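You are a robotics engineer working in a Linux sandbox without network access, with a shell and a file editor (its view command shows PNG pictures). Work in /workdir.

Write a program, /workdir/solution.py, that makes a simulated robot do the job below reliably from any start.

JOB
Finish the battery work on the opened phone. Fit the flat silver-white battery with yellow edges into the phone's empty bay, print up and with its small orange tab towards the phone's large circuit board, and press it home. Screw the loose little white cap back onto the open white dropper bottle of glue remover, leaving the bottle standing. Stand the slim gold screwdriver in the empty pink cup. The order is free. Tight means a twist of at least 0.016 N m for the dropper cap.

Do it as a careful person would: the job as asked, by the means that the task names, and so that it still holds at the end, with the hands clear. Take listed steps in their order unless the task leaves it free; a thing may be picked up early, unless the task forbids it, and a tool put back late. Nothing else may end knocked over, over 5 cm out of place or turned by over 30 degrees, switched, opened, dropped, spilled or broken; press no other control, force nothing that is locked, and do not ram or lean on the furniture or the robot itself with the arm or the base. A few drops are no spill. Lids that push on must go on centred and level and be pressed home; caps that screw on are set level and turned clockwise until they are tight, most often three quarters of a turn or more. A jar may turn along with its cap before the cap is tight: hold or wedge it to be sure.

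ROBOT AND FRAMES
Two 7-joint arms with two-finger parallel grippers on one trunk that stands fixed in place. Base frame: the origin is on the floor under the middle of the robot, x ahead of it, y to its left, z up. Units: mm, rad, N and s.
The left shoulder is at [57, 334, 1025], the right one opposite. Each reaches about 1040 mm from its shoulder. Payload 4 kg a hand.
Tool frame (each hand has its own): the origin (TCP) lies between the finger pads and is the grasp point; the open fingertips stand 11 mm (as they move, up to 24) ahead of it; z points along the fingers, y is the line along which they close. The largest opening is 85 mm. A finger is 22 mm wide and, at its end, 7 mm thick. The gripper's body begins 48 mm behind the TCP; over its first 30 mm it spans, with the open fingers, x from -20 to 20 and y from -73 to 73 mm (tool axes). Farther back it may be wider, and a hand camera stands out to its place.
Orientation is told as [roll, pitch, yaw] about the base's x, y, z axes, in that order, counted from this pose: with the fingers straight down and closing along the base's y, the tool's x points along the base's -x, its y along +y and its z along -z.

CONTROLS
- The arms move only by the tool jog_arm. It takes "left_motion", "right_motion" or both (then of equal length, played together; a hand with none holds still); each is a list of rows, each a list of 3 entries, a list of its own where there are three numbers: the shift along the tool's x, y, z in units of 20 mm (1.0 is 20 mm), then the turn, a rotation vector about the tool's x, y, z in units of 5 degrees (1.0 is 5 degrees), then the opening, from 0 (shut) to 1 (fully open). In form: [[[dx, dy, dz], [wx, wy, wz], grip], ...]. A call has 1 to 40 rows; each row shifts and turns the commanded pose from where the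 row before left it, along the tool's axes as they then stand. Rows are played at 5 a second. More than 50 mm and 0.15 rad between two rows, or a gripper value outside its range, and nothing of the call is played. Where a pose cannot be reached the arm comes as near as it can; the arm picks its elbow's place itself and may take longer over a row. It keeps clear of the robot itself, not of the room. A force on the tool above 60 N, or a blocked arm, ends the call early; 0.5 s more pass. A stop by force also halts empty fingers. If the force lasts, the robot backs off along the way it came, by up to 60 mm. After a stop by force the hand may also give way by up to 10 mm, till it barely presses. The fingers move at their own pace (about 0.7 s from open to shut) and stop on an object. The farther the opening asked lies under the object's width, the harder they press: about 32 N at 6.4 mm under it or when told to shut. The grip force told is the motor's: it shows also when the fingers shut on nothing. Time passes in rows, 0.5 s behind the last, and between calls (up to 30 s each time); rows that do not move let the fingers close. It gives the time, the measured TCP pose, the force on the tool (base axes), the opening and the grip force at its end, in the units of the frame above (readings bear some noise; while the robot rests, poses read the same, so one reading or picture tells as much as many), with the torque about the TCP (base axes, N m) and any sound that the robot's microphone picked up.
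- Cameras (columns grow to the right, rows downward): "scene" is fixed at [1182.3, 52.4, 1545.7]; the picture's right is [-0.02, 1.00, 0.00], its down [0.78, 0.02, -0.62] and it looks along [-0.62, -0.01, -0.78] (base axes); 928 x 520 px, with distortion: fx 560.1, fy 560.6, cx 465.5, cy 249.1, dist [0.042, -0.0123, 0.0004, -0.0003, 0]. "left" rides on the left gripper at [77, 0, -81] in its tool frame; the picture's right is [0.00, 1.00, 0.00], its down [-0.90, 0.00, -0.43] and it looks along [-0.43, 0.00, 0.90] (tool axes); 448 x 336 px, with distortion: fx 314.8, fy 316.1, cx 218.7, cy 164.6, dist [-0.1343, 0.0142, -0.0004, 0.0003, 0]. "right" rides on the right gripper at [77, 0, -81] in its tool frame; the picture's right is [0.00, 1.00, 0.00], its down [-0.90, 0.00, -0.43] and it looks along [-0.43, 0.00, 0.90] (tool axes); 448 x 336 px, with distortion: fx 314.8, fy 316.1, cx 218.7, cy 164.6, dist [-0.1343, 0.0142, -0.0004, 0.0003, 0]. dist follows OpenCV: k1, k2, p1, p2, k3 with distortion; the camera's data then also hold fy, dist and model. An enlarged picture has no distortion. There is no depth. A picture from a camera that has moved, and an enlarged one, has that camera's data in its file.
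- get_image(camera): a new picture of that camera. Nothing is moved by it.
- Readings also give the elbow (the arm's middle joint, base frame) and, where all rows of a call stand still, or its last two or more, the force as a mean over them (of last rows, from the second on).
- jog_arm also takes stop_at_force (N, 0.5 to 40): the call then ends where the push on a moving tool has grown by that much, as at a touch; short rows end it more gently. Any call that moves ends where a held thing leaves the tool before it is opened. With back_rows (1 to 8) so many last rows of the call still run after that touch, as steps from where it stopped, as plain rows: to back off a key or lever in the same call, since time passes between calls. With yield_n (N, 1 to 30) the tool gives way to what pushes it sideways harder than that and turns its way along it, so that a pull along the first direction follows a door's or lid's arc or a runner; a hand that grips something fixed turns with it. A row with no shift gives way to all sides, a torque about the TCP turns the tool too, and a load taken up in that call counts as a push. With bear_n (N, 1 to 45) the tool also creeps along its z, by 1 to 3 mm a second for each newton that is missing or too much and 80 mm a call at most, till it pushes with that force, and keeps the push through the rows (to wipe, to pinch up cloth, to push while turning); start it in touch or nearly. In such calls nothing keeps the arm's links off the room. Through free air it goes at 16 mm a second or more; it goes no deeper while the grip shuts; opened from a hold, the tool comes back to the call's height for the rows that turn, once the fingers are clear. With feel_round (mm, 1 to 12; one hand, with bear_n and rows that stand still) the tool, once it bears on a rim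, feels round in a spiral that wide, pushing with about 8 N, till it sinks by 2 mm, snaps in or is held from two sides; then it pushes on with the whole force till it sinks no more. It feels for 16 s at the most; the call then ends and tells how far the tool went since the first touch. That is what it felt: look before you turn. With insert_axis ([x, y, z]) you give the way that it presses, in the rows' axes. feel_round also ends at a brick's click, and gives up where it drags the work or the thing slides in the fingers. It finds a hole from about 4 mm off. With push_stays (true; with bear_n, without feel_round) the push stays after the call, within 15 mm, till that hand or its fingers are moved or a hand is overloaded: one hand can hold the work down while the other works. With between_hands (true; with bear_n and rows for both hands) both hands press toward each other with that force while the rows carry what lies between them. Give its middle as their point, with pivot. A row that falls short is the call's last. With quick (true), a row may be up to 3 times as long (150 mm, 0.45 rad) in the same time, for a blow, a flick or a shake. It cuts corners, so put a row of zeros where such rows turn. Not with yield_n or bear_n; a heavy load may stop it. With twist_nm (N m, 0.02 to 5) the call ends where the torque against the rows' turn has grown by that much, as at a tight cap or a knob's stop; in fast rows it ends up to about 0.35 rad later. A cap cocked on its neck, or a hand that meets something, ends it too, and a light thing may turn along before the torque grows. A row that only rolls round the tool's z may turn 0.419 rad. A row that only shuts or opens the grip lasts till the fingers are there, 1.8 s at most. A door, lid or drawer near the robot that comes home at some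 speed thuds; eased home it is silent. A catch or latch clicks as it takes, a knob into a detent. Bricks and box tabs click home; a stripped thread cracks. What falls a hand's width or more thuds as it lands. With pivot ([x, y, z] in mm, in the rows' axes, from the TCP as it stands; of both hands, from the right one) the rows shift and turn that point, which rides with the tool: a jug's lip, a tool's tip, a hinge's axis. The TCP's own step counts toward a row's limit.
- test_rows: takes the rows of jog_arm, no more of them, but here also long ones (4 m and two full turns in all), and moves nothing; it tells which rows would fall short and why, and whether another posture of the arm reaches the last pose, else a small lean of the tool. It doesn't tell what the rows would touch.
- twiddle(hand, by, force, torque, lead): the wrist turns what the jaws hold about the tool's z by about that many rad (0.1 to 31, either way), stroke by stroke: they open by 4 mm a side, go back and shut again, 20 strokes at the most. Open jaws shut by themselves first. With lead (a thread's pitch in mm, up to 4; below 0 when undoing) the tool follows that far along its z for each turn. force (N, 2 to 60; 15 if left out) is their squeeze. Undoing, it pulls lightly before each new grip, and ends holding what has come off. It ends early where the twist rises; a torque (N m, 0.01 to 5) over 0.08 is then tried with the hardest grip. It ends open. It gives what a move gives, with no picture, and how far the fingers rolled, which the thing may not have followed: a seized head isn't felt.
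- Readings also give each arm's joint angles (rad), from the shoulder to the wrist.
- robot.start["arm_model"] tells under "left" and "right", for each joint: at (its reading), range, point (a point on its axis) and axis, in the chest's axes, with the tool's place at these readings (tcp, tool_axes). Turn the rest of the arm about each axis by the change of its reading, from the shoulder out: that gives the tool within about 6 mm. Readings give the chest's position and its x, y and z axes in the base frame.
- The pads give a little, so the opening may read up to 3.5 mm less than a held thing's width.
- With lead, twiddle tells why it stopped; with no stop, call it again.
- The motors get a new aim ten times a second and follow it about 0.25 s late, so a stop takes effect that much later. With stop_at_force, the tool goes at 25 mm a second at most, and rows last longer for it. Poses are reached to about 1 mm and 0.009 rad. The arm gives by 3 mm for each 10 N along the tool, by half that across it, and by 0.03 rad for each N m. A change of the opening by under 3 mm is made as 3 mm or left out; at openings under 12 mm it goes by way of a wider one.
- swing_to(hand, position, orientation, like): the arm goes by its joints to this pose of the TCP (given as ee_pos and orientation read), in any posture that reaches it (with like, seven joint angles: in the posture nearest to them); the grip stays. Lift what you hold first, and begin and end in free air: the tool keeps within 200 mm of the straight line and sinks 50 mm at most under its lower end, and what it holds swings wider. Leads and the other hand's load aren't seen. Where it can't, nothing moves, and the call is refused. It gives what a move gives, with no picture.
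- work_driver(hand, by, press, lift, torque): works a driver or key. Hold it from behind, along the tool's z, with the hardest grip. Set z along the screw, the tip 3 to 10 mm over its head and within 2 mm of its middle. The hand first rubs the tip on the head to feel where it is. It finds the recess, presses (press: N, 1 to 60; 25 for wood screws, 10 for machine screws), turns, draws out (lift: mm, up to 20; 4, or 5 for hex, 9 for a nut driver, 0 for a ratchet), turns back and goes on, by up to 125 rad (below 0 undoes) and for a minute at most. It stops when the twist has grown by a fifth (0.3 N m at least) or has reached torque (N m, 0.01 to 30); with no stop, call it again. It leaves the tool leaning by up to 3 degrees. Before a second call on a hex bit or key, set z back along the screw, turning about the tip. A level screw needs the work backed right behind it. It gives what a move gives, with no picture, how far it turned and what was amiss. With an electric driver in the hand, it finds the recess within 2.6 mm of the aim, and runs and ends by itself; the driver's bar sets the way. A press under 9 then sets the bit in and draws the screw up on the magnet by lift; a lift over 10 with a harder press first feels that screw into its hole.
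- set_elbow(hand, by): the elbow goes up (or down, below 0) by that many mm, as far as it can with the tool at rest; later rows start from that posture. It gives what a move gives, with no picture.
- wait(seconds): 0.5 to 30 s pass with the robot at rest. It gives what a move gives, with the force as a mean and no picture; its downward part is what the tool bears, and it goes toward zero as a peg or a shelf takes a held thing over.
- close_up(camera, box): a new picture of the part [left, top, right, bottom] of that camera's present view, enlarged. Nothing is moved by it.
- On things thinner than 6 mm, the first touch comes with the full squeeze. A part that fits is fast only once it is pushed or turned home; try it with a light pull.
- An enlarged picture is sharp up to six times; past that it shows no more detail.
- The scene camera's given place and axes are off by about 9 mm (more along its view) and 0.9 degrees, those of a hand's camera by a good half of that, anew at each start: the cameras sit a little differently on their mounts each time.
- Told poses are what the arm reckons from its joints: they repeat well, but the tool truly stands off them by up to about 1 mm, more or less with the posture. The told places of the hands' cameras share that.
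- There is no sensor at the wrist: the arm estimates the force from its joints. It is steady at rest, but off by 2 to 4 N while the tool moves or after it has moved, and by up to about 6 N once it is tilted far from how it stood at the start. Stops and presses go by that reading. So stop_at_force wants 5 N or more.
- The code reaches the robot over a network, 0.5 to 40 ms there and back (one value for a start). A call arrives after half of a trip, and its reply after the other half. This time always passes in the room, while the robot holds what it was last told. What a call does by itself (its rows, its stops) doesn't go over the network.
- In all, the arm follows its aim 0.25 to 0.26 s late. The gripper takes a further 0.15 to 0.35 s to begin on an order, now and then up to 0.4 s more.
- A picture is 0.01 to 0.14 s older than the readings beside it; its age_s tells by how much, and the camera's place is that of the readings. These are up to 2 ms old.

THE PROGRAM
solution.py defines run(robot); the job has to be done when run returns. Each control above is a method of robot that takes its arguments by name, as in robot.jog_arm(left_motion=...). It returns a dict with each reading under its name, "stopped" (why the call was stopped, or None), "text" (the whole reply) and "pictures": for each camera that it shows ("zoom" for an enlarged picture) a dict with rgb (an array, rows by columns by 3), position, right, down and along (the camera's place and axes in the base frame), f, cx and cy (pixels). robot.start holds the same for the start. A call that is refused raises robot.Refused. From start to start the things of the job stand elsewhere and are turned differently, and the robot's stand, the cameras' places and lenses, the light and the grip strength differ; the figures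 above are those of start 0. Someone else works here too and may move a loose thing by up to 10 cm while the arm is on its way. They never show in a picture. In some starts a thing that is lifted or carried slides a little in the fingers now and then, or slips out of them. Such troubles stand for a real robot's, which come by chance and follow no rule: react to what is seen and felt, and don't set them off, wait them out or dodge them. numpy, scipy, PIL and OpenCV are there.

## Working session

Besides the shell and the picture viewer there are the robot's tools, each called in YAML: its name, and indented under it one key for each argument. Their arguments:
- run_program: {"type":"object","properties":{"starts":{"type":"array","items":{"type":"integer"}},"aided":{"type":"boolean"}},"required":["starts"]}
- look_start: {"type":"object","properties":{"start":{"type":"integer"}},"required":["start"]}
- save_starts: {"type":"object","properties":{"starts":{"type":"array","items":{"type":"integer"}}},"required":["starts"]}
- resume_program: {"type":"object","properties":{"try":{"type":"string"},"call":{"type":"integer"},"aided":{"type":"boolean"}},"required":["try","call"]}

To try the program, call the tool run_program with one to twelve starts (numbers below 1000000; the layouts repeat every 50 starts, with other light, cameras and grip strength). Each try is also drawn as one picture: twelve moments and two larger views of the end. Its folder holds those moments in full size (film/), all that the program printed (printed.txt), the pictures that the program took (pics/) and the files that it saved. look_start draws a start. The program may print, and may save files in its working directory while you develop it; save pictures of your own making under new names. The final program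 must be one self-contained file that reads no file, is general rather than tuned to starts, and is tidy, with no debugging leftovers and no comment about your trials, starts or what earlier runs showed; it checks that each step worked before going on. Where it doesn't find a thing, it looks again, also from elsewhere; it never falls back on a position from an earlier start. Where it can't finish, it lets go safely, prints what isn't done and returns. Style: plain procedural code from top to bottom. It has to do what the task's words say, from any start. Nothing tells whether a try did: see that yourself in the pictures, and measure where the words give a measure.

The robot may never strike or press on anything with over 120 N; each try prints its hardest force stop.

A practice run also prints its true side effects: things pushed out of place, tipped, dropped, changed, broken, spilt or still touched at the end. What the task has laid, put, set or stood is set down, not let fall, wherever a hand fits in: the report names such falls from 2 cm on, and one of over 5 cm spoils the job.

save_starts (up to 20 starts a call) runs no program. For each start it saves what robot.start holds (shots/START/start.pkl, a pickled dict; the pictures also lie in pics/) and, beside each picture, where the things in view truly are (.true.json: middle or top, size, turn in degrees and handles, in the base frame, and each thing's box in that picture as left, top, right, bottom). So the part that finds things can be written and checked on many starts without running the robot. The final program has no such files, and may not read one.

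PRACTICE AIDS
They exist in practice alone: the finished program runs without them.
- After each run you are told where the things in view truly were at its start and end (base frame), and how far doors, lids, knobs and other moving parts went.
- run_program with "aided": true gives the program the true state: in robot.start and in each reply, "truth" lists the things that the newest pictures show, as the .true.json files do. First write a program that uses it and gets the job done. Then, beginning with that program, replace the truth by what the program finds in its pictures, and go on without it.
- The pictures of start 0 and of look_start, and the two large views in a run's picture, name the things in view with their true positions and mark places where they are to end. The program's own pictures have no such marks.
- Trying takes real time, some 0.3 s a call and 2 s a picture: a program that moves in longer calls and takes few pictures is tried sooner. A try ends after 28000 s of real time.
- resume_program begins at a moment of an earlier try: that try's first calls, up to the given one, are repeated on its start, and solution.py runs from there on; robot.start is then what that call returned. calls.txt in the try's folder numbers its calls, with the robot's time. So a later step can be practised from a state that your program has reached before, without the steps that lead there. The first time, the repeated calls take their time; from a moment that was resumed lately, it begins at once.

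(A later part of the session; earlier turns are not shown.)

```bash
cd /workdir && cat src/h_battery.py src/i_cap.py
```

```text
# ---------------------------------------------------------------- the battery

SEAT = np.array([-1.5, -0.35, 5.5])
BATTERY_OPENING = 70.0
BOARDS = dict(KINDS["phone"], edges=board_edges, grain=2.0, spacing=8.0)


def seat(lift=0.0):
    """The battery's pose when it is home in the phone, or that much above."""
    p, R = THINGS["phone"]
    return p + R @ (SEAT + lift * UP), R


def seat_offset():
    """How far the battery lies beside its seat, and by how many degrees it is turned against it."""
    (p, R), (q, Q) = seat(), THINGS["battery"]
    return norm((R.T @ (q - p))[:2]), abs(heading_of(R.T @ Q[:, 0]))


def see_phone(robot, p):
    """Finds the phone near a place by its boards, and in the same picture the battery if that is close by."""
    face(robot, p, 210, 0, 40)
    view = look(robot, p, 200)
    *phone, score = best_fit(view, BOARDS, resting("phone", p), 40, ON_ITS_CAMERA_BUMP)
    if score < 0.65:
        return False
    THINGS["phone"] = tuple(phone)
    *battery, score = best_fit(view, KINDS["battery"], THINGS["battery"][0], 4, [THINGS["battery"][1]])
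    if score > KINDS["battery"]["sure"] and seat_offset()[0] < 40:
        THINGS["battery"] = tuple(battery)
    return True


def battery_grip(p, R, tilt, depth, opening):
    """The tool's pose with the finger heels across the middle of a battery, `depth` under its label."""
    turn = R @ lean(0, tilt)
    return p + R @ [1.5, 0, -depth] - turn @ finger_heel(opening), turn


def reach_for_battery(robot, opening, depth):
    """Looks at the battery once more and lowers the fingers until they touch, at about that depth under its label.

    Gives the hand's tilt and the depth of the touch, or None.
    """
    choices = [[battery_grip(*THINGS["battery"], tilt, depth, opening), battery_grip(*seat(), tilt, -50, opening)]
               for tilt in (36, 33, 30, *range(39, 70, 3))]
    way = roomiest("left", choices, opening, obstacles("phone"), 6)
    if way is None:
        return None
    p, R = THINGS["battery"]
    tilt = slope_of(-R.T @ way[0][1])
    approach(robot, *battery_grip(p + R @ [-15, 0, 0], R, tilt, -55, opening))
    if not still_there(robot, "battery"):
        return None
    p, R = THINGS["battery"]
    ARMS["opening"]["left"] = opening
    if not (move(robot, "left", *battery_grip(p, R, tilt, -30, opening)) and
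            settle(robot, "left", *battery_grip(p, R, tilt, depth - 7, opening))):
        return None
    return tilt, depth + feel(robot, "left", -R[:, 2], 7)


def pick_battery(robot):
    """Takes the battery by its long edges; gives its pose in the hand, or None."""
    touch = reach_for_battery(robot, BATTERY_OPENING, BATTERY_THICKNESS)
    if touch is None or touch[1] < 1.5:
        return None
    (p, R), (tilt, depth) = THINGS["battery"], touch
    settle(robot, "left", *battery_grip(p, R, tilt, min(depth - 0.6, 6), BATTERY_WIDTH))
    set_fingers(robot, "left", 52)
    place, _ = in_hand("left", p, R)
    return (place * [1, 0, 1], lean(0, tilt).T) if abs(width("left") - BATTERY_WIDTH) < 3 else None


def lay_battery(robot, held):
    """Carries the held battery over the bay, lines it up there by sight and lets it down; False if that fails."""
    start, over = tool_pose("left"), carrying_to(*seat(13), held)
    lifted = at_height(start[0], max(over[0][2], start[0][2] + 8)), start[1]
    if not (move(robot, "left", *lifted, 8) and travel(robot, "left", *over, 12) and holding("left")):
        return False
    view = look(robot, seat(8)[0] + 35 * seat()[1][:, 0], 100)
    *phone, phone_score = fit([view], dict(BOARDS, hidden=0.6), *THINGS["phone"], (2, 2, 0.2, 0.1, 0.1, 0.5), 3.0)
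    p, R = carried("left", held)
    *battery, battery_score = best_fit(view, dict(KINDS["battery"], hidden=0.6, slack=(3, 1, 0.3, 0.3, 0.5, 0.7)), p, 8, [R])
    if phone_score < 0.55 or battery_score < 0.6:
        return False
    THINGS["phone"], held = tuple(phone), in_hand("left", *battery)
    if not (settle(robot, "left", *carrying_to(*seat(8), held), within=0.3) and holding("left")):
        return False
    touch = 4.5 - feel(robot, "left", -seat()[1][:, 2], 3.5)
    settle(robot, "left", *carrying_to(*seat(np.clip(touch, 2, 4) + 1), held), within=0.3)
    set_fingers(robot, "left", BATTERY_WIDTH + 4.5)
    return True


def carry_battery(robot):
    """Moves the battery from where it lies into the bay, or else back."""
    held = pick_battery(robot)
    if held:
        picked_at = tool_pose("left")
        if not lay_battery(robot, held):
            set_down(robot, "left", *picked_at)
        THINGS["battery"] = carried("left", held)


def slide_battery(robot):
    """Draws a battery that lies askew over the bay into it, with both fingers on its label."""
    touch = reach_for_battery(robot, 42.0, 0.0)
    if touch and touch[1] < 4:
        press = 4 * press_way("left", 0.3)
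        shift(robot, "left", press, 4, 1)
        (p, R), (q, Q) = seat(), THINGS["battery"]
        held = in_hand("left", q, Q)
        goal = carrying_to(p + 2 * unit(p - q), R, held)
        follow(robot, "left", poses_between(tool_pose("left"), goal, 1.5, 1.0))
        for _ in range(3):
            shift(robot, "left", flat(goal[0] - tool_pose("left")[0]), 1.0)
        shift(robot, "left", -press, 4, 1)
        THINGS["battery"] = carried("left", held)


def press_battery(robot):
    """Presses on the battery's middle with the closed fingers, harder and harder until it snaps home."""
    touch = reach_for_battery(robot, 0.0, 0.0)
    way = tool_pose("left")[1].T @ unit(press_way("left", 0.1))
    for force in (10, 16, 22, 28, 34, 40) if touch and touch[1] < 4 else ():
        if not follow(robot, "left", [], 10, bear_n=force, insert_axis=way.tolist(), push_stays=True) or "snap" in ARMS["heard"]:
            break


def fit_battery(robot):
    """Brings the battery into the bay and presses it home; after each step a new look tells what is left to do."""
    ARMS["heard"], steps = "", [None]
    for _ in range(14):
        if not (locate(robot, "battery") and
                (any(see_phone(robot, THINGS[name][0]) for name in ("phone", "battery") if name in THINGS) or locate(robot, "phone"))):
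            return False
        beside, turned = seat_offset()
        if beside < 5 and turned < 5 and "snap" in ARMS["heard"]:
            return True
        if beside < (2.5 if steps[-1] is slide_battery else 1.4) and turned < 3 and steps[-1] is not press_battery:
            steps.append(press_battery)
        elif beside < 14 and turned < 20 and slide_battery not in steps[-2:]:
            steps.append(slide_battery)
        else:
            steps.append(carry_battery)
        steps[-1](robot)
        back_off(robot, "left")
    return False


# ---------------------------------------------------------------- the cap

CAP_WIDTH, CAP_OPENING = 13.2, 26.0
CAP_SET_ON, CAP_SCREWED_DOWN = 40.3, 38.4
STROKE = 50.0
# Grips on the fallen cap, the best first: the hand's lean towards the spout, and across it.
FALLEN_CAP_GRIPS = sorted(itertools.product(range(-40, 36, 5), range(-18, 19, 3)), key=lambda grip: abs(grip[0]) / 3 + abs(grip[1]))
HELD_CAP = dict(KINDS["cap"], hidden=0.6, sure=0.4, slack=(1.5, 1.5, 0.1, 3, 3, 0.1))


def cap_grip(p, heading, tilt, height=2.0, opening=CAP_WIDTH):
    """The tool's pose with the finger heels beside an upright cap, `height` over its foot."""
    R = lean(heading, tilt)
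    return p + yawed(heading) @ [-0.5, 0, height] - R @ finger_heel(opening), R


def stroke_ends(tilt):
    """The tool's poses at the start and the end of one stroke on the bottle."""
    p = THINGS["bottle"][0] + CAP_SET_ON * UP
    return [cap_grip(p, outward("left", p) + side * STROKE / 2, tilt, 1.5) for side in (1, -1)]


def screwing_tilts():
    return [tilt for tilt in (40, 35, 45, 50, 55, 60) if all(reachable("left", *pose) for pose in stroke_ends(tilt))]


def pick_cap(robot):
    """Takes the standing cap by its skirt.

    Gives its foot in the tool frame, the hand's tilt and how much lower the bench was felt than seen, or None.
    """
    p = THINGS["cap"][0]
    choices = [[cap_grip(p, outward("left", p) + aside, tilt)] for tilt in screwing_tilts() for aside in (0, 15, -15, 30, -30, 45, -45)]
    way = roomiest("left", choices, CAP_OPENING, obstacles("cap"), 10)
    if way is None:
        return None
    heading, tilt = heading_of(way[0][1][:, 2]), slope_of(-way[0][1])
    ARMS["opening"]["left"] = 50.0
    approach(robot, *cap_grip(p + yawed(heading) @ [-45, 0, 45], heading, tilt))
    if not still_there(robot, "cap"):
        return None
    p = THINGS["cap"][0]
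    ARMS["opening"]["left"] = CAP_OPENING
    if not (move(robot, "left", *cap_grip(p, heading, tilt, 45)) and settle(robot, "left", *cap_grip(p, heading, tilt, 4, CAP_OPENING))):
        return None
    bench_lower = feel(robot, "left", -UP, 4)
    foot = p - bench_lower * UP
    if abs(bench_lower) > 3.5 or not settle(robot, "left", *cap_grip(foot, heading, tilt)):
        return None
    set_fingers(robot, "left", 0)
    return (in_hand("left", foot, np.eye(3))[0] * [1, 0, 1], tilt, bench_lower) if abs(width("left") - CAP_WIDTH) < 2.5 else None


def set_cap_on(robot, foot, tilt, bench_lower):
    """Carries the held cap to the bottle, lines it up by sight and lowers it onto the neck; False if that fails.

    The thread takes the cap a little higher than the bare neck stops it, so the touch tells whether it is centred.
    """
    R = stroke_ends(tilt)[0][1]
    behind = THINGS["bottle"][0] + yawed(heading_of(R[:, 2])) @ [-38, 0, 47]
    if not (shift(robot, "left", 10 * UP, 6, 1) and travel(robot, "left", behind - R @ foot, R, 15) and holding("left")):
        return False
    cap = sight(robot, HELD_CAP, tool_point("left", foot), UPRIGHT, 3)
    foot = in_hand("left", *cap)[0] if cap else foot
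    if not still_there(robot, "bottle", sure=0.33):
        return False
    for x, y in ((0, 0), (2.5, 0), (-2.5, 0), (0, 2.5), (0, -2.5), (0, 0)):
        if not (settle(robot, "left", THINGS["bottle"][0] + [x, y, 47] - R @ foot, R) and holding("left")):
            return False
        lower = feel(robot, "left", -UP, 47 - CAP_SET_ON + bench_lower)
        if not 1.4 < lower < 6:
            break
    return lower < 6 and holding("left")


def screw_stroke(robot, push, steer):
    """Turns the held cap clockwise by one stroke while pushing on it, so that the table holds the bottle; then lets go.

    On the way it moves the cap sideways by steer.
    """
    p, R = tool_pose("left")
    press, turned = push * press_way("left", 0.3), yawed(-STROKE) @ R
    axis = finger_heel(CAP_WIDTH) + 0.5 * R.T @ unit(flat(R[:, 2]))
    q = p + (R - turned) @ axis + steer
    corners = [(p, R), (p + press, R), (p + press, R), (q + press, turned)]
    follow(robot, "left", poses_through(corners, step=4, turn=4, about=axis), 1)
    sunk = p[2] - tool_pose("left")[0][2]
    shift(robot, "left", -press - sunk * UP, 4, 0)
    set_fingers(robot, "left", CAP_OPENING)
    return tool_point("left", axis)


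def screw_cap(robot, pushes):
    """Grips the cap anew for each stroke and keeps the bottle from wandering; False if the cap isn't there to be gripped."""
    home = THINGS["bottle"][0]
    for push in pushes:
        tilts = screwing_tilts()
        ARMS["opening"]["left"] = CAP_OPENING
        if not tilts or not move(robot, "left", *stroke_ends(tilts[0])[0], 8, finger_heel(CAP_WIDTH)):
            return False
        cap = sight(robot, dict(KINDS["cap"], hidden=0.6, sure=0.45), THINGS["bottle"][0] + 39 * UP, UPRIGHT, 4)
        if cap:
            THINGS["bottle"] = at_height(cap[0], home[2]), np.eye(3)
        settle(robot, "left", *stroke_ends(tilts[0])[0])
        set_fingers(robot, "left", 0)
        if abs(width("left") - CAP_WIDTH) > 2.5:
            return False
        THINGS["bottle"] = at_height(screw_stroke(robot, push, np.clip(home - THINGS["bottle"][0], -1.5, 1.5)), home[2]), np.eye(3)
    return True


def cap_height(robot):
    """How high the cap's foot stands over the bottle's, seen from the side; None if it isn't on the standing bottle."""
    for aside in (0, -25, 25):
        face(robot, THINGS["bottle"][0] + 35 * UP, 220, aside, 78)
        view = look(robot, THINGS["bottle"][0] + 32 * UP, 80)
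        p, R, bottle_score = best_fit(view, dict(KINDS["bottle"], edges=shoulder_edges), THINGS["bottle"][0], 8, UPRIGHT)
        q, _, cap_score = fit([view], KINDS["cap"], p + 39 * UP, R, (0.05, 0.05, 3, 0.1, 0.1, 0.1), 2.5)
        if bottle_score > 0.45 and cap_score > 0.45:
            THINGS["bottle"] = p, np.eye(3)
            return q[2] - p[2]
    return None


def tighten_cap(robot):
    """Screws the cap down until it is seen at the end of its thread, and then pulls it tight; None if it isn't on."""
    screw_stroke(robot, 4, np.zeros(3))
    down = False
    for pushes in [[4, 6, 8, 12, 12, 16, 16]] + [[18, 18, 18]] * 6:
        turned = screw_cap(robot, pushes)
        back_off(robot, "left")
        height = cap_height(robot)
        if height is None and locate(robot, "closed bottle"):
            THINGS["bottle"] = THINGS.pop("closed bottle")
            height = cap_height(robot)
        if height is None:
            return None
        was_down, down = down, abs(height - CAP_SCREWED_DOWN) < 0.5
        if was_down and turned and down:
            return True
        for p, R in (stroke_ends(tilt)[0] for tilt in screwing_tilts()[:1]):
            approach(robot, p - 60 * R[:, 2], R)
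    return False


def carry_cap(robot):
    """Moves the standing cap onto the bottle and keeps hold of it there; if that fails, it goes back."""
    grip = pick_cap(robot)
    if grip:
        picked_at = tool_pose("left")
        THINGS.pop("cap")
        if set_cap_on(robot, *grip):
            return True
        set_down(robot, "left", *picked_at)
        THINGS["cap"] = resting("cap", tool_point("left", grip[0])), np.eye(3)
    return False


def ways_to_right_cap(spots):
    """The tool's poses across the fallen cap's skirt, and tipped over so that the cap is about upright at one of the spots.

    The fingers reach as little past the cap's foot as a hold on the skirt allows.
    """
    p, R = THINGS["fallen cap"]
    axis = unit(flat(R[:, 2]))
    for (along, across), spot, aside in itertools.product(FALLEN_CAP_GRIPS, spots + [p], (0, 25, -25)):
        swing, backward = rot(math.radians(across) * axis), math.radians(max(-along, 0.1))
        heel_over_axis = 22 * math.sin(backward) + abs(across) / 4 - CAP_WIDTH / 2
        heel = p + heel_over_axis * swing @ UP + min(-1.5, 2.5 - (heel_over_axis + 1.8) / math.tan(backward)) * axis
        yield [(place - turn @ finger_heel(CAP_WIDTH), turn) for place, turn in (
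            (heel, swing @ lean(heading_of(axis), along)),
            (resting("cap", spot) + 4 * UP, lean(outward("left", spot) + aside, min(90 + along, 73))))]


def right_cap(robot, way):
    """Stands the fallen cap on its foot again; it tips the last of the way by itself when the fingers open."""
    (p, R), before, unrolled = way[0], THINGS["fallen cap"][0], tool_pose("left")[1]
    ARMS["opening"]["left"] = 50.0
    if not (travel(robot, "left", p + 55 * UP, R) and still_there(robot, "fallen cap")):
        return
    ARMS["opening"]["left"] = 22.0
    if settle(robot, "left", p + flat(THINGS.pop("fallen cap")[0] - before) + 8 * UP, R) and feel(robot, "left", -UP, 8) > -4:
        set_fingers(robot, "left", 0)
        shift(robot, "left", 20 * UP, 6, 1)
        travel(robot, "left", tool_pose("left")[0], unrolled)
        set_down(robot, "left", *way[1])
        THINGS["cap"] = resting("cap", tool_point("left", finger_heel(CAP_WIDTH))), np.eye(3)


def close_bottle(robot):
    """Sets the cap on the bottle and screws it tight, starting over whenever a step goes wrong."""
    spots = []
    for _ in range(10):
        if not locate(robot, "bottle"):
            return False
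        if locate(robot, "cap"):
            spots.append(THINGS["cap"][0])
            tight = tighten_cap(robot) if carry_cap(robot) else None
            if tight is not None:
                return tight
        else:
            way = locate(robot, "fallen cap") and roomiest("left", ways_to_right_cap(spots), 22, obstacles(), 4)
            if not way:
                return False
            right_cap(robot, way)
        back_off(robot, "left")
    return False
```

```bash
cd /workdir && cat src/j_driver.py src/k_run.py; cat tmp/devlog.py; cat tmp/s.sh; cat tmp/b.sh
```

```text
# ---------------------------------------------------------------- the screwdriver
# The right hand carries it while the left hand's camera watches from the side.

DRIVER_OPENING = 17.0
CUP_FLOOR = 4.5
# Grips, the best first: how far behind the middle, and the hand's lean across and along the screwdriver.
# The cramped ones serve only to lay it down where there is more room.
DRIVER_GRIPS = sorted(itertools.product((50, 40, 30, 20, 10, 0), range(-21, 22, 3), (4, 0, 8, -4, 12, -8, -12, 18, 24)),
                      key=lambda grip: abs(grip[1]) - grip[0] / 3 + abs(grip[2] - 4) / 6)
CRAMPED_GRIPS = sorted(itertools.product((25, 0, 50, -12, -22), range(-21, 22, 7), range(-50, 51, 10)),
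                       key=lambda grip: abs(grip[1]) + abs(grip[2]) / 2)


def ways_to_driver(grips, swivel=0.0):
    """For each grip the tool's poses with the finger ends astride the lying screwdriver, and drawn back from there.

    The wrist has to have room to roll on by swivel.
    """
    p, R = THINGS["driver"]
    axis = unit(flat(R[:, 2]))
    rolls = [roll for roll in (0, 180)
             if all(-100 < wrapped(heading_of(axis) + roll - outward("right", p)) + on < 165 for on in (0, swivel))]
    for (behind, across, along), roll in itertools.product(grips, rolls):
        turn = rot(math.radians(across) * axis) @ lean(heading_of(axis), along)
        yield [(p - behind * R[:, 2] - turn @ [-along / 3, 0, finger_end(10) - 4 + back], turn @ yawed(roll)) for back in (0, 70)]


def ways_into_open():
    """Ways to the screwdriver, each followed by the tool's pose that lays it down on an open spot of the mat."""
    p, R = THINGS["driver"]
    for x, y, heading in itertools.product((-80, -55), range(-130, 101, 25), (90, -90, 45, -45)):
        spot, swivel = resting("driver", on_mat(x, y)), wrapped(heading - heading_of(R[:, 2]))
        if clearance(spot + np.outer(np.linspace(-1, 1, 12), DRIVER_TIP * yawed(heading)[:, 0]), obstacles()) > 15:
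            for way in ways_to_driver(CRAMPED_GRIPS, swivel):
                yield way + [(spot + yawed(swivel) @ (way[0][0] - p), yawed(swivel) @ way[0][1])]


def pick_driver(robot, p, R):
    """Takes the screwdriver at a grip's pose, with the finger ends on the bench; gives its pose in the hand, or None."""
    if not settle(robot, "right", p - 11 * R[:, 2], R, 12) or feel(robot, "right", R[:, 2], 11) < -6:
        return None
    shift(robot, "right", -(2 + 6 * abs(R[2, 1])) * UP, rest=0)
    set_fingers(robot, "right", 0)
    place, turn = in_hand("right", *THINGS["driver"])
    return (place * [1, 0, 1], turn) if 5 < width("right") < 14 else None


def ways_into_cup(held):
    """The tool's poses with the held screwdriver upright over the cup and leaning in it, the deepest first."""
    cup, axis = THINGS["cup"][0], held[1][:, 2]
    tip, upright = held[0] + DRIVER_TIP * axis, 90 - math.degrees(math.asin(axis[2]))
    for short, slope, aside in itertools.product((3, 10, 17, 24, 31), (25, 15, 8), (0, 15, -15, 30)):
        over, R = (lean(outward("right", cup) + aside, upright - by, 180 * (axis[0] > 0)) for by in (8, slope))
        yield [(cup + (CUP[-1][1] + 16) * UP - over @ tip, over), (cup + (CUP_FLOOR + short) * UP + 27 * flat(R @ axis) - R @ tip, R)]


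def stand_driver(robot, held):
    """Turns the lifted screwdriver's tip down, lines it up by sight and lets it into the cup; False if that fails."""
    way = roomiest("right", ways_into_cup(held), 30, obstacles(), 4)
    if not (way and travel(robot, "right", *way[0], 20, held[0] + DRIVER_TIP * held[1][:, 2]) and holding("right")):
        return False
    p, R = carried("right", held)
    *seen, score = fit([look(robot, p, 130)], dict(KINDS["driver"], edges=held_driver_edges), p, R, (5, 0.4, 5, 0.3, 10, 0.1), 10.0)
    held = in_hand("right", *seen) if score > 0.45 else held
    way = still_there(robot, "cup") and roomiest("right", ways_into_cup(held), 30, obstacles(), 4)
    if not (way and follow(robot, "right", poses_through([tool_pose("right"), *way], step=12))):
        return False
    set_fingers(robot, "right", 30)
    shift(robot, "right", -50 * way[1][1][:, 2])
    return True


def driver_in_cup(robot):
    """Whether the screwdriver is seen standing in the cup, which stands upright."""
    leans = [yawed(heading) @ rot([0, math.radians(180 + slope), 0]) for heading in range(0, 360, 10) for slope in (20, 30)]
    for aside in (0, -25):
        face(robot, THINGS["cup"][0] + 55 * UP, 250, aside, 45)
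        view = look(robot, THINGS["cup"][0] + 55 * UP, 130)
        p, _, cup_score = best_fit(view, KINDS["cup"], THINGS["cup"][0], 15, UPRIGHT)
        _, _, score = best_fit(view, dict(KINDS["driver"], slack=(3, 3, 2, 5, 5, 0.1)), p + 52 * UP, 16, leans)
        if cup_score > KINDS["cup"]["sure"] and score > 0.45:
            return True
    return False


def put_driver_away(robot):
    """Stands the screwdriver in the cup, starting over whenever a step goes wrong.

    The hand may hide the things from the last look on its way; if they are then found anew, it goes on without.
    """
    hidden = False
    for _ in range(8):
        if not (locate(robot, "cup") and locate(robot, "driver")):
            return False
        way = (roomiest("right", ways_to_driver(DRIVER_GRIPS), DRIVER_OPENING, obstacles(), 3) or
               roomiest("right", ways_into_open(), DRIVER_OPENING, obstacles(), 3))
        if not way:
            return False
        ((p, R), drawn_back, *open_spot), before = way, THINGS["driver"][0]
        face(robot, (THINGS["cup"][0] + before) / 2 + 40 * UP, 400, -28, 60)
        ARMS["opening"]["right"] = DRIVER_OPENING
        arrived = travel(robot, "right", *drawn_back)
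        hidden = not (hidden or still_there(robot, "driver") and still_there(robot, "cup"))
        held = arrived and not hidden and pick_driver(robot, p + flat(THINGS["driver"][0] - before), R)
        spots = open_spot + [tool_pose("right")]
        stood = held and shift(robot, "right", (CUP[-1][1] + 12) * UP, 20, 0) and not open_spot and stand_driver(robot, held)
        if held and not stood and any(set_down(robot, "right", *spot) for spot in spots):
            THINGS["driver"] = carried("right", held)
        back_off(robot, "right")
        go_home(robot, "right")
        if held and not open_spot and driver_in_cup(robot):
            return True
    return False


# ---------------------------------------------------------------- the job

def let_go(robot, hand):
    """Lowers whatever the hand still holds until it touches, and takes the hand away."""
    if holding(hand):
        feel(robot, hand, -UP, tool_pose(hand)[0][2] - BENCH_HEIGHT)
    back_off(robot, hand)
    go_home(robot, hand)


def run(robot):
    keep(robot.start)
    for hand in ("right", "left"):
        swing_home(robot, hand)
    if not (survey(robot, "scene") or survey(robot, "left")):
        print("Nothing is done: the work mat was not found.")
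        return
    for names in (("phone", "cup"), ("bottle", "cap")):
        for name in names:
            locate(robot, name)
        go_home(robot, "left")
    for step, undone in ((fit_battery, "The battery is not home in the phone."), (close_bottle, "The cap is not tight on the bottle."),
                         (put_driver_away, "The screwdriver does not stand in the cup.")):
        try:
            if not step(robot):
                print(undone)
        except robot.Refused as refusal:
            print(undone, "The robot refused a move:", refusal)
            for hand in READY:
                let_go(robot, hand)
        go_home(robot, "left")


# ---- development hooks (never part of the final file)
import builtins, pickle, traceback, time
_OUT = open('out.txt', 'w')
def print(*a, **k):
    builtins.print(*a, file=_OUT, flush=True, **k)
np.set_printoptions(precision=2, suppress=True, linewidth=200)
DEV = {'log': [], 'stack': [], 'seen': {}, 'o': None, 'quiet': 0}
NAMES = {'phone battery': 'battery', 'opened phone': 'phone', 'dropper cap': 'cap', 'glue remover bottle': 'bottle', 'precision screwdriver': 'driver', 'pen cup': 'cup'}
def _clock(): return (ARMS['reading'] or {}).get('clock')
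def _ind(): return '  ' * len(DEV['stack'])
def _truth(r):
    for t in r.get('truth') or []:
        if t['name'] == 'opened phone' and DEV['o'] is None: DEV['o'] = np.array(t['centre']) - [851, -37, 772]
    for t in r.get('truth') or []:
        if t['name'] in NAMES and not (t['name'] == 'dropper cap' and t['centre'][0] - DEV['o'][0] > 985):
            n = NAMES[t['name']]; old = DEV.setdefault('told', {}).get(n)
            if old is None or norm(np.subtract(old['centre'], t['centre'])) > 2.5 or abs(old['tilt'] - t['tilt']) > 3:
                print(_ind() + 'TRUTH', n, t['centre'], t['yaw'], t['tilt'], 't', _clock()); DEV['told'][n] = t
            DEV['seen'][n] = t
def C(n): return np.array(DEV['seen'][n]['centre'], float)
class Spy:
    def __init__(s, robot):
        s.r = robot; s.start = robot.start; s.Refused = robot.Refused; s.n = 0; _truth(robot.start)
    def __getattr__(s, name):
        def call(**k):
            s.n += 1; DEV['calls'] = s.n
            r = getattr(s.r, name)(**k); _truth(r)
            if r.get('heard'): print(_ind() + 'HEARD', r['heard'], r.get('clock'))
            if r.get('stopped') and 'as much as was asked' not in r['stopped']: print(_ind() + 'STOPPED:', r['stopped'][:100], r.get('clock'))
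            return r
        return call
def _fmt(v):
    if hasattr(v, 'Refused'): return ''
    if isinstance(v, dict): return ''
    if isinstance(v, np.ndarray):
        if v.shape == (3, 3): return 'E' + str(Rotation.from_matrix(v).as_euler('xyz', degrees=True).round(1))
        return str(v.round(2)) if v.size < 8 else '..'
    if isinstance(v, (tuple, list)): return '(' + ' '.join(_fmt(a) for a in v[:6]) + ')'
    if isinstance(v, (float, np.floating)): return '%.2f' % v
    return str(v)
def _trace(name, args=True, enter=False, only_false=False):
    f = globals()[name]
    def g(*a, **k):
        label = name + ' ' + (' '.join(x for x in map(_fmt, a[:args] if args is not True else a) if x) if args else '')
        if enter: print(_ind() + '>', label, 't', _clock(), 'call', DEV.get('calls'))
        DEV['stack'].append(name + ''.join(':' + x for x in a[1:2] if isinstance(x, str)))
        try: r = f(*a, **k)
        finally: DEV['stack'].pop()
        if not (only_false and r): print(_ind() + label, '->', _fmt(r), 't', _clock())
        return r
    globals()[name] = g
_look = look
def look(robot, at=None, size=None):
    v = _look(robot, at, size)
    DEV['log'].append(dict(tag='/'.join(DEV['stack']), at=at, size=size, view=dict(v, rgb=v['rgb'].astype(np.uint8), free=v['free'].astype(np.uint8)), seen=dict(DEV['seen']), pose=tool_pose('left'), right=tool_pose('right'), width=width('left'), o=DEV['o'], things=dict(THINGS), clock=_clock(), fits=[], call=DEV['calls']))
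    return v
def _kind(kind): return kind['edges'].__name__[:-6]
_fit = fit
def fit(views, kind, p, R, slack, reach):
    r = _fit(views, kind, p, R, slack, reach); n = _kind(kind)
    if DEV['log']: DEV['log'][-1]['fits'].append((n, len(views), p, R, slack, reach, r))
    if not DEV['quiet']: print(_ind() + 'fit', n, len(views), _fmt(r), '#%d' % (len(DEV['log']) - 1))
    return r
_best = best_fit
def best_fit(view, kind, p, spread, turns):
    slack = {k: v for k, v in kind.items() if k not in ('edges', 'channel', 'turns')}
    DEV['quiet'] = 1; r = _best(view, kind, p, spread, turns); DEV['quiet'] = 0
    if DEV['log']: DEV['log'][-1].setdefault('best', []).append((_kind(kind), p, spread, turns if len(turns) < 3 else None, slack, r))
    print(_ind() + ('tile' if spread > 40 else 'best'), _kind(kind), _fmt(r), '#%d' % (len(DEV['log']) - 1))
    return r
_feel = feel
def feel(robot, hand, way, gap):
    p = tool_pose(hand)[0]; r = _feel(robot, hand, way, gap)
    print(_ind() + 'feel %.1f' % r, bool(ARMS['reading']['stopped']), 'went', (tool_pose(hand)[0] - p).round(1), 'heel', tool_point(hand, finger_heel(width(hand))).round(1), 'F', ARMS['reading'][hand + '_ft_force'])
    return r
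_move = move
def move(robot, hand, p, R, *a, **k):
    r = _move(robot, hand, p, R, *a, **k)
    if not r: print(_ind() + 'MOVE FAILED', hand, _fmt((p, R)), 'at', _fmt(tool_pose(hand)), np.array(ARMS['reading'][hand + '_joint angles']))
    return r
_set_fingers = set_fingers
def set_fingers(robot, hand, opening):
    r = _set_fingers(robot, hand, opening)
    if holding(hand) and 'screw_cap' not in DEV['stack']: print(_ind() + 'width', width(hand), 'tool', _fmt(tool_pose(hand)), 'low %.1f' % (hand_points(width(hand)) @ tool_pose(hand)[1].T + tool_pose(hand)[0])[:, 2].min(), 'N', ARMS['reading'][hand + '_finger_force'], ARMS['reading'][hand + '_ft_force'])
    return r
for _n in ('face', 'travel', 'settle'): _trace(_n, 2, only_false=True)
_trace('roomiest', 1, only_false=True)
for _n in ('locate',): _trace(_n, 2, enter=True)
for _n in ('confirm', 'still_there', 'fit_mount'): _trace(_n, 2)
for _n in list(globals()):
    if callable(globals()[_n]) and _n.startswith(('pick_', 'lay_', 'press_b', 'screw_', 'stand_', 'set_cap', 'fit_battery', 'close_bottle', 'slide_', 'tighten', 'carry_b', 'right_cap', 'survey', 'put_', 'set_down', 'carry_c')): _trace(_n, 0, enter=True)
    elif callable(globals()[_n]) and _n.endswith(('_is_home', '_is_down', '_in_cup', 'seat_offset', 'cap_height', 'see_phone')): _trace(_n, 0)
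_run = run
def run(robot):
    t0 = time.time()
    try: _run(Spy(robot))
    except Exception:
        print(traceback.format_exc()); builtins.print(traceback.format_exc()[-600:])
    finally:
        print('END', _clock(), 'calls', DEV.get('calls'), 'pics', len(DEV['log']), 'real', round(time.time() - t0))
        for n, t in DEV['seen'].items(): print('  ', n, t['centre'], t['yaw'], t['tilt'])
        pickle.dump(DEV['log'], open('log.pkl', 'wb'))
_shift = shift
def shift(robot, hand, by, *a, **k):
    if DEV['stack'] and DEV['stack'][-1] == 'screw_stroke':
        r = ARMS['reading']; print(_ind() + 'STROKE back', np.round(by, 1), 'F', r['left_ft_force'], 'T', r['left_ft_torque'], 'bottle', DEV['seen']['bottle']['centre'], DEV['seen']['bottle']['yaw'], 'cap', DEV['seen']['cap']['centre'][2], DEV['seen']['cap']['yaw'])
    return _shift(robot, hand, by, *a, **k)
_approach = approach
def approach(robot, p, R, spare=35.0):
    t = _clock(); r = _approach(robot, p, R, spare)
    if spare: print(_ind() + 'approach', r, np.array(ARMS['reading']['left_joint angles']), 'took %.1f' % (_clock() - t))
    return r
#!/bin/bash
# one-glance summary of runs
for d in /workdir/runs/$1_*; do r=$(basename $d); echo "== $r $(grep END $d/out.txt)"; /workdir/tmp/b.sh $r | grep -E "False|FAILED|STOPPED|Trace|Error|not |HEARD [^s]" | grep -v -E "confirm" | cut -c1-100; echo "   confirms failed: $(grep -E 'confirm .* False' $d/out.txt | awk '{print $2}' | uniq -c | tr -s ' \n' ' ') heights: $(grep 'cap_height' $d/out.txt | awk '{print $3}' | tr '\n' ' ') snap: $(grep -c 'HEARD snap' $d/out.txt) $(tail -7 $d/out.txt | grep -E 'phone|battery' | tr -s ' \n' ' ')"; done
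#!/bin/bash
# very brief view of runs
for r in "$@"; do echo "=== $r"; cat /workdir/runs/$r/out.txt | grep -v -E "^ *(tile|> |confirm .* True|fit (fingers|mat)|fit_mount|locate .* True|still_there .* True|see_phone.* True|screw_stroke|STROKE|best|survey)" | grep -v "t None" | sed -E 's/ +/ /g; s/\[ /[/g; s/-0\. /0 /g; s/\.0([], ])/\1/g; s/TRUTH/T/' | cut -c1-${W:-125}; done
```

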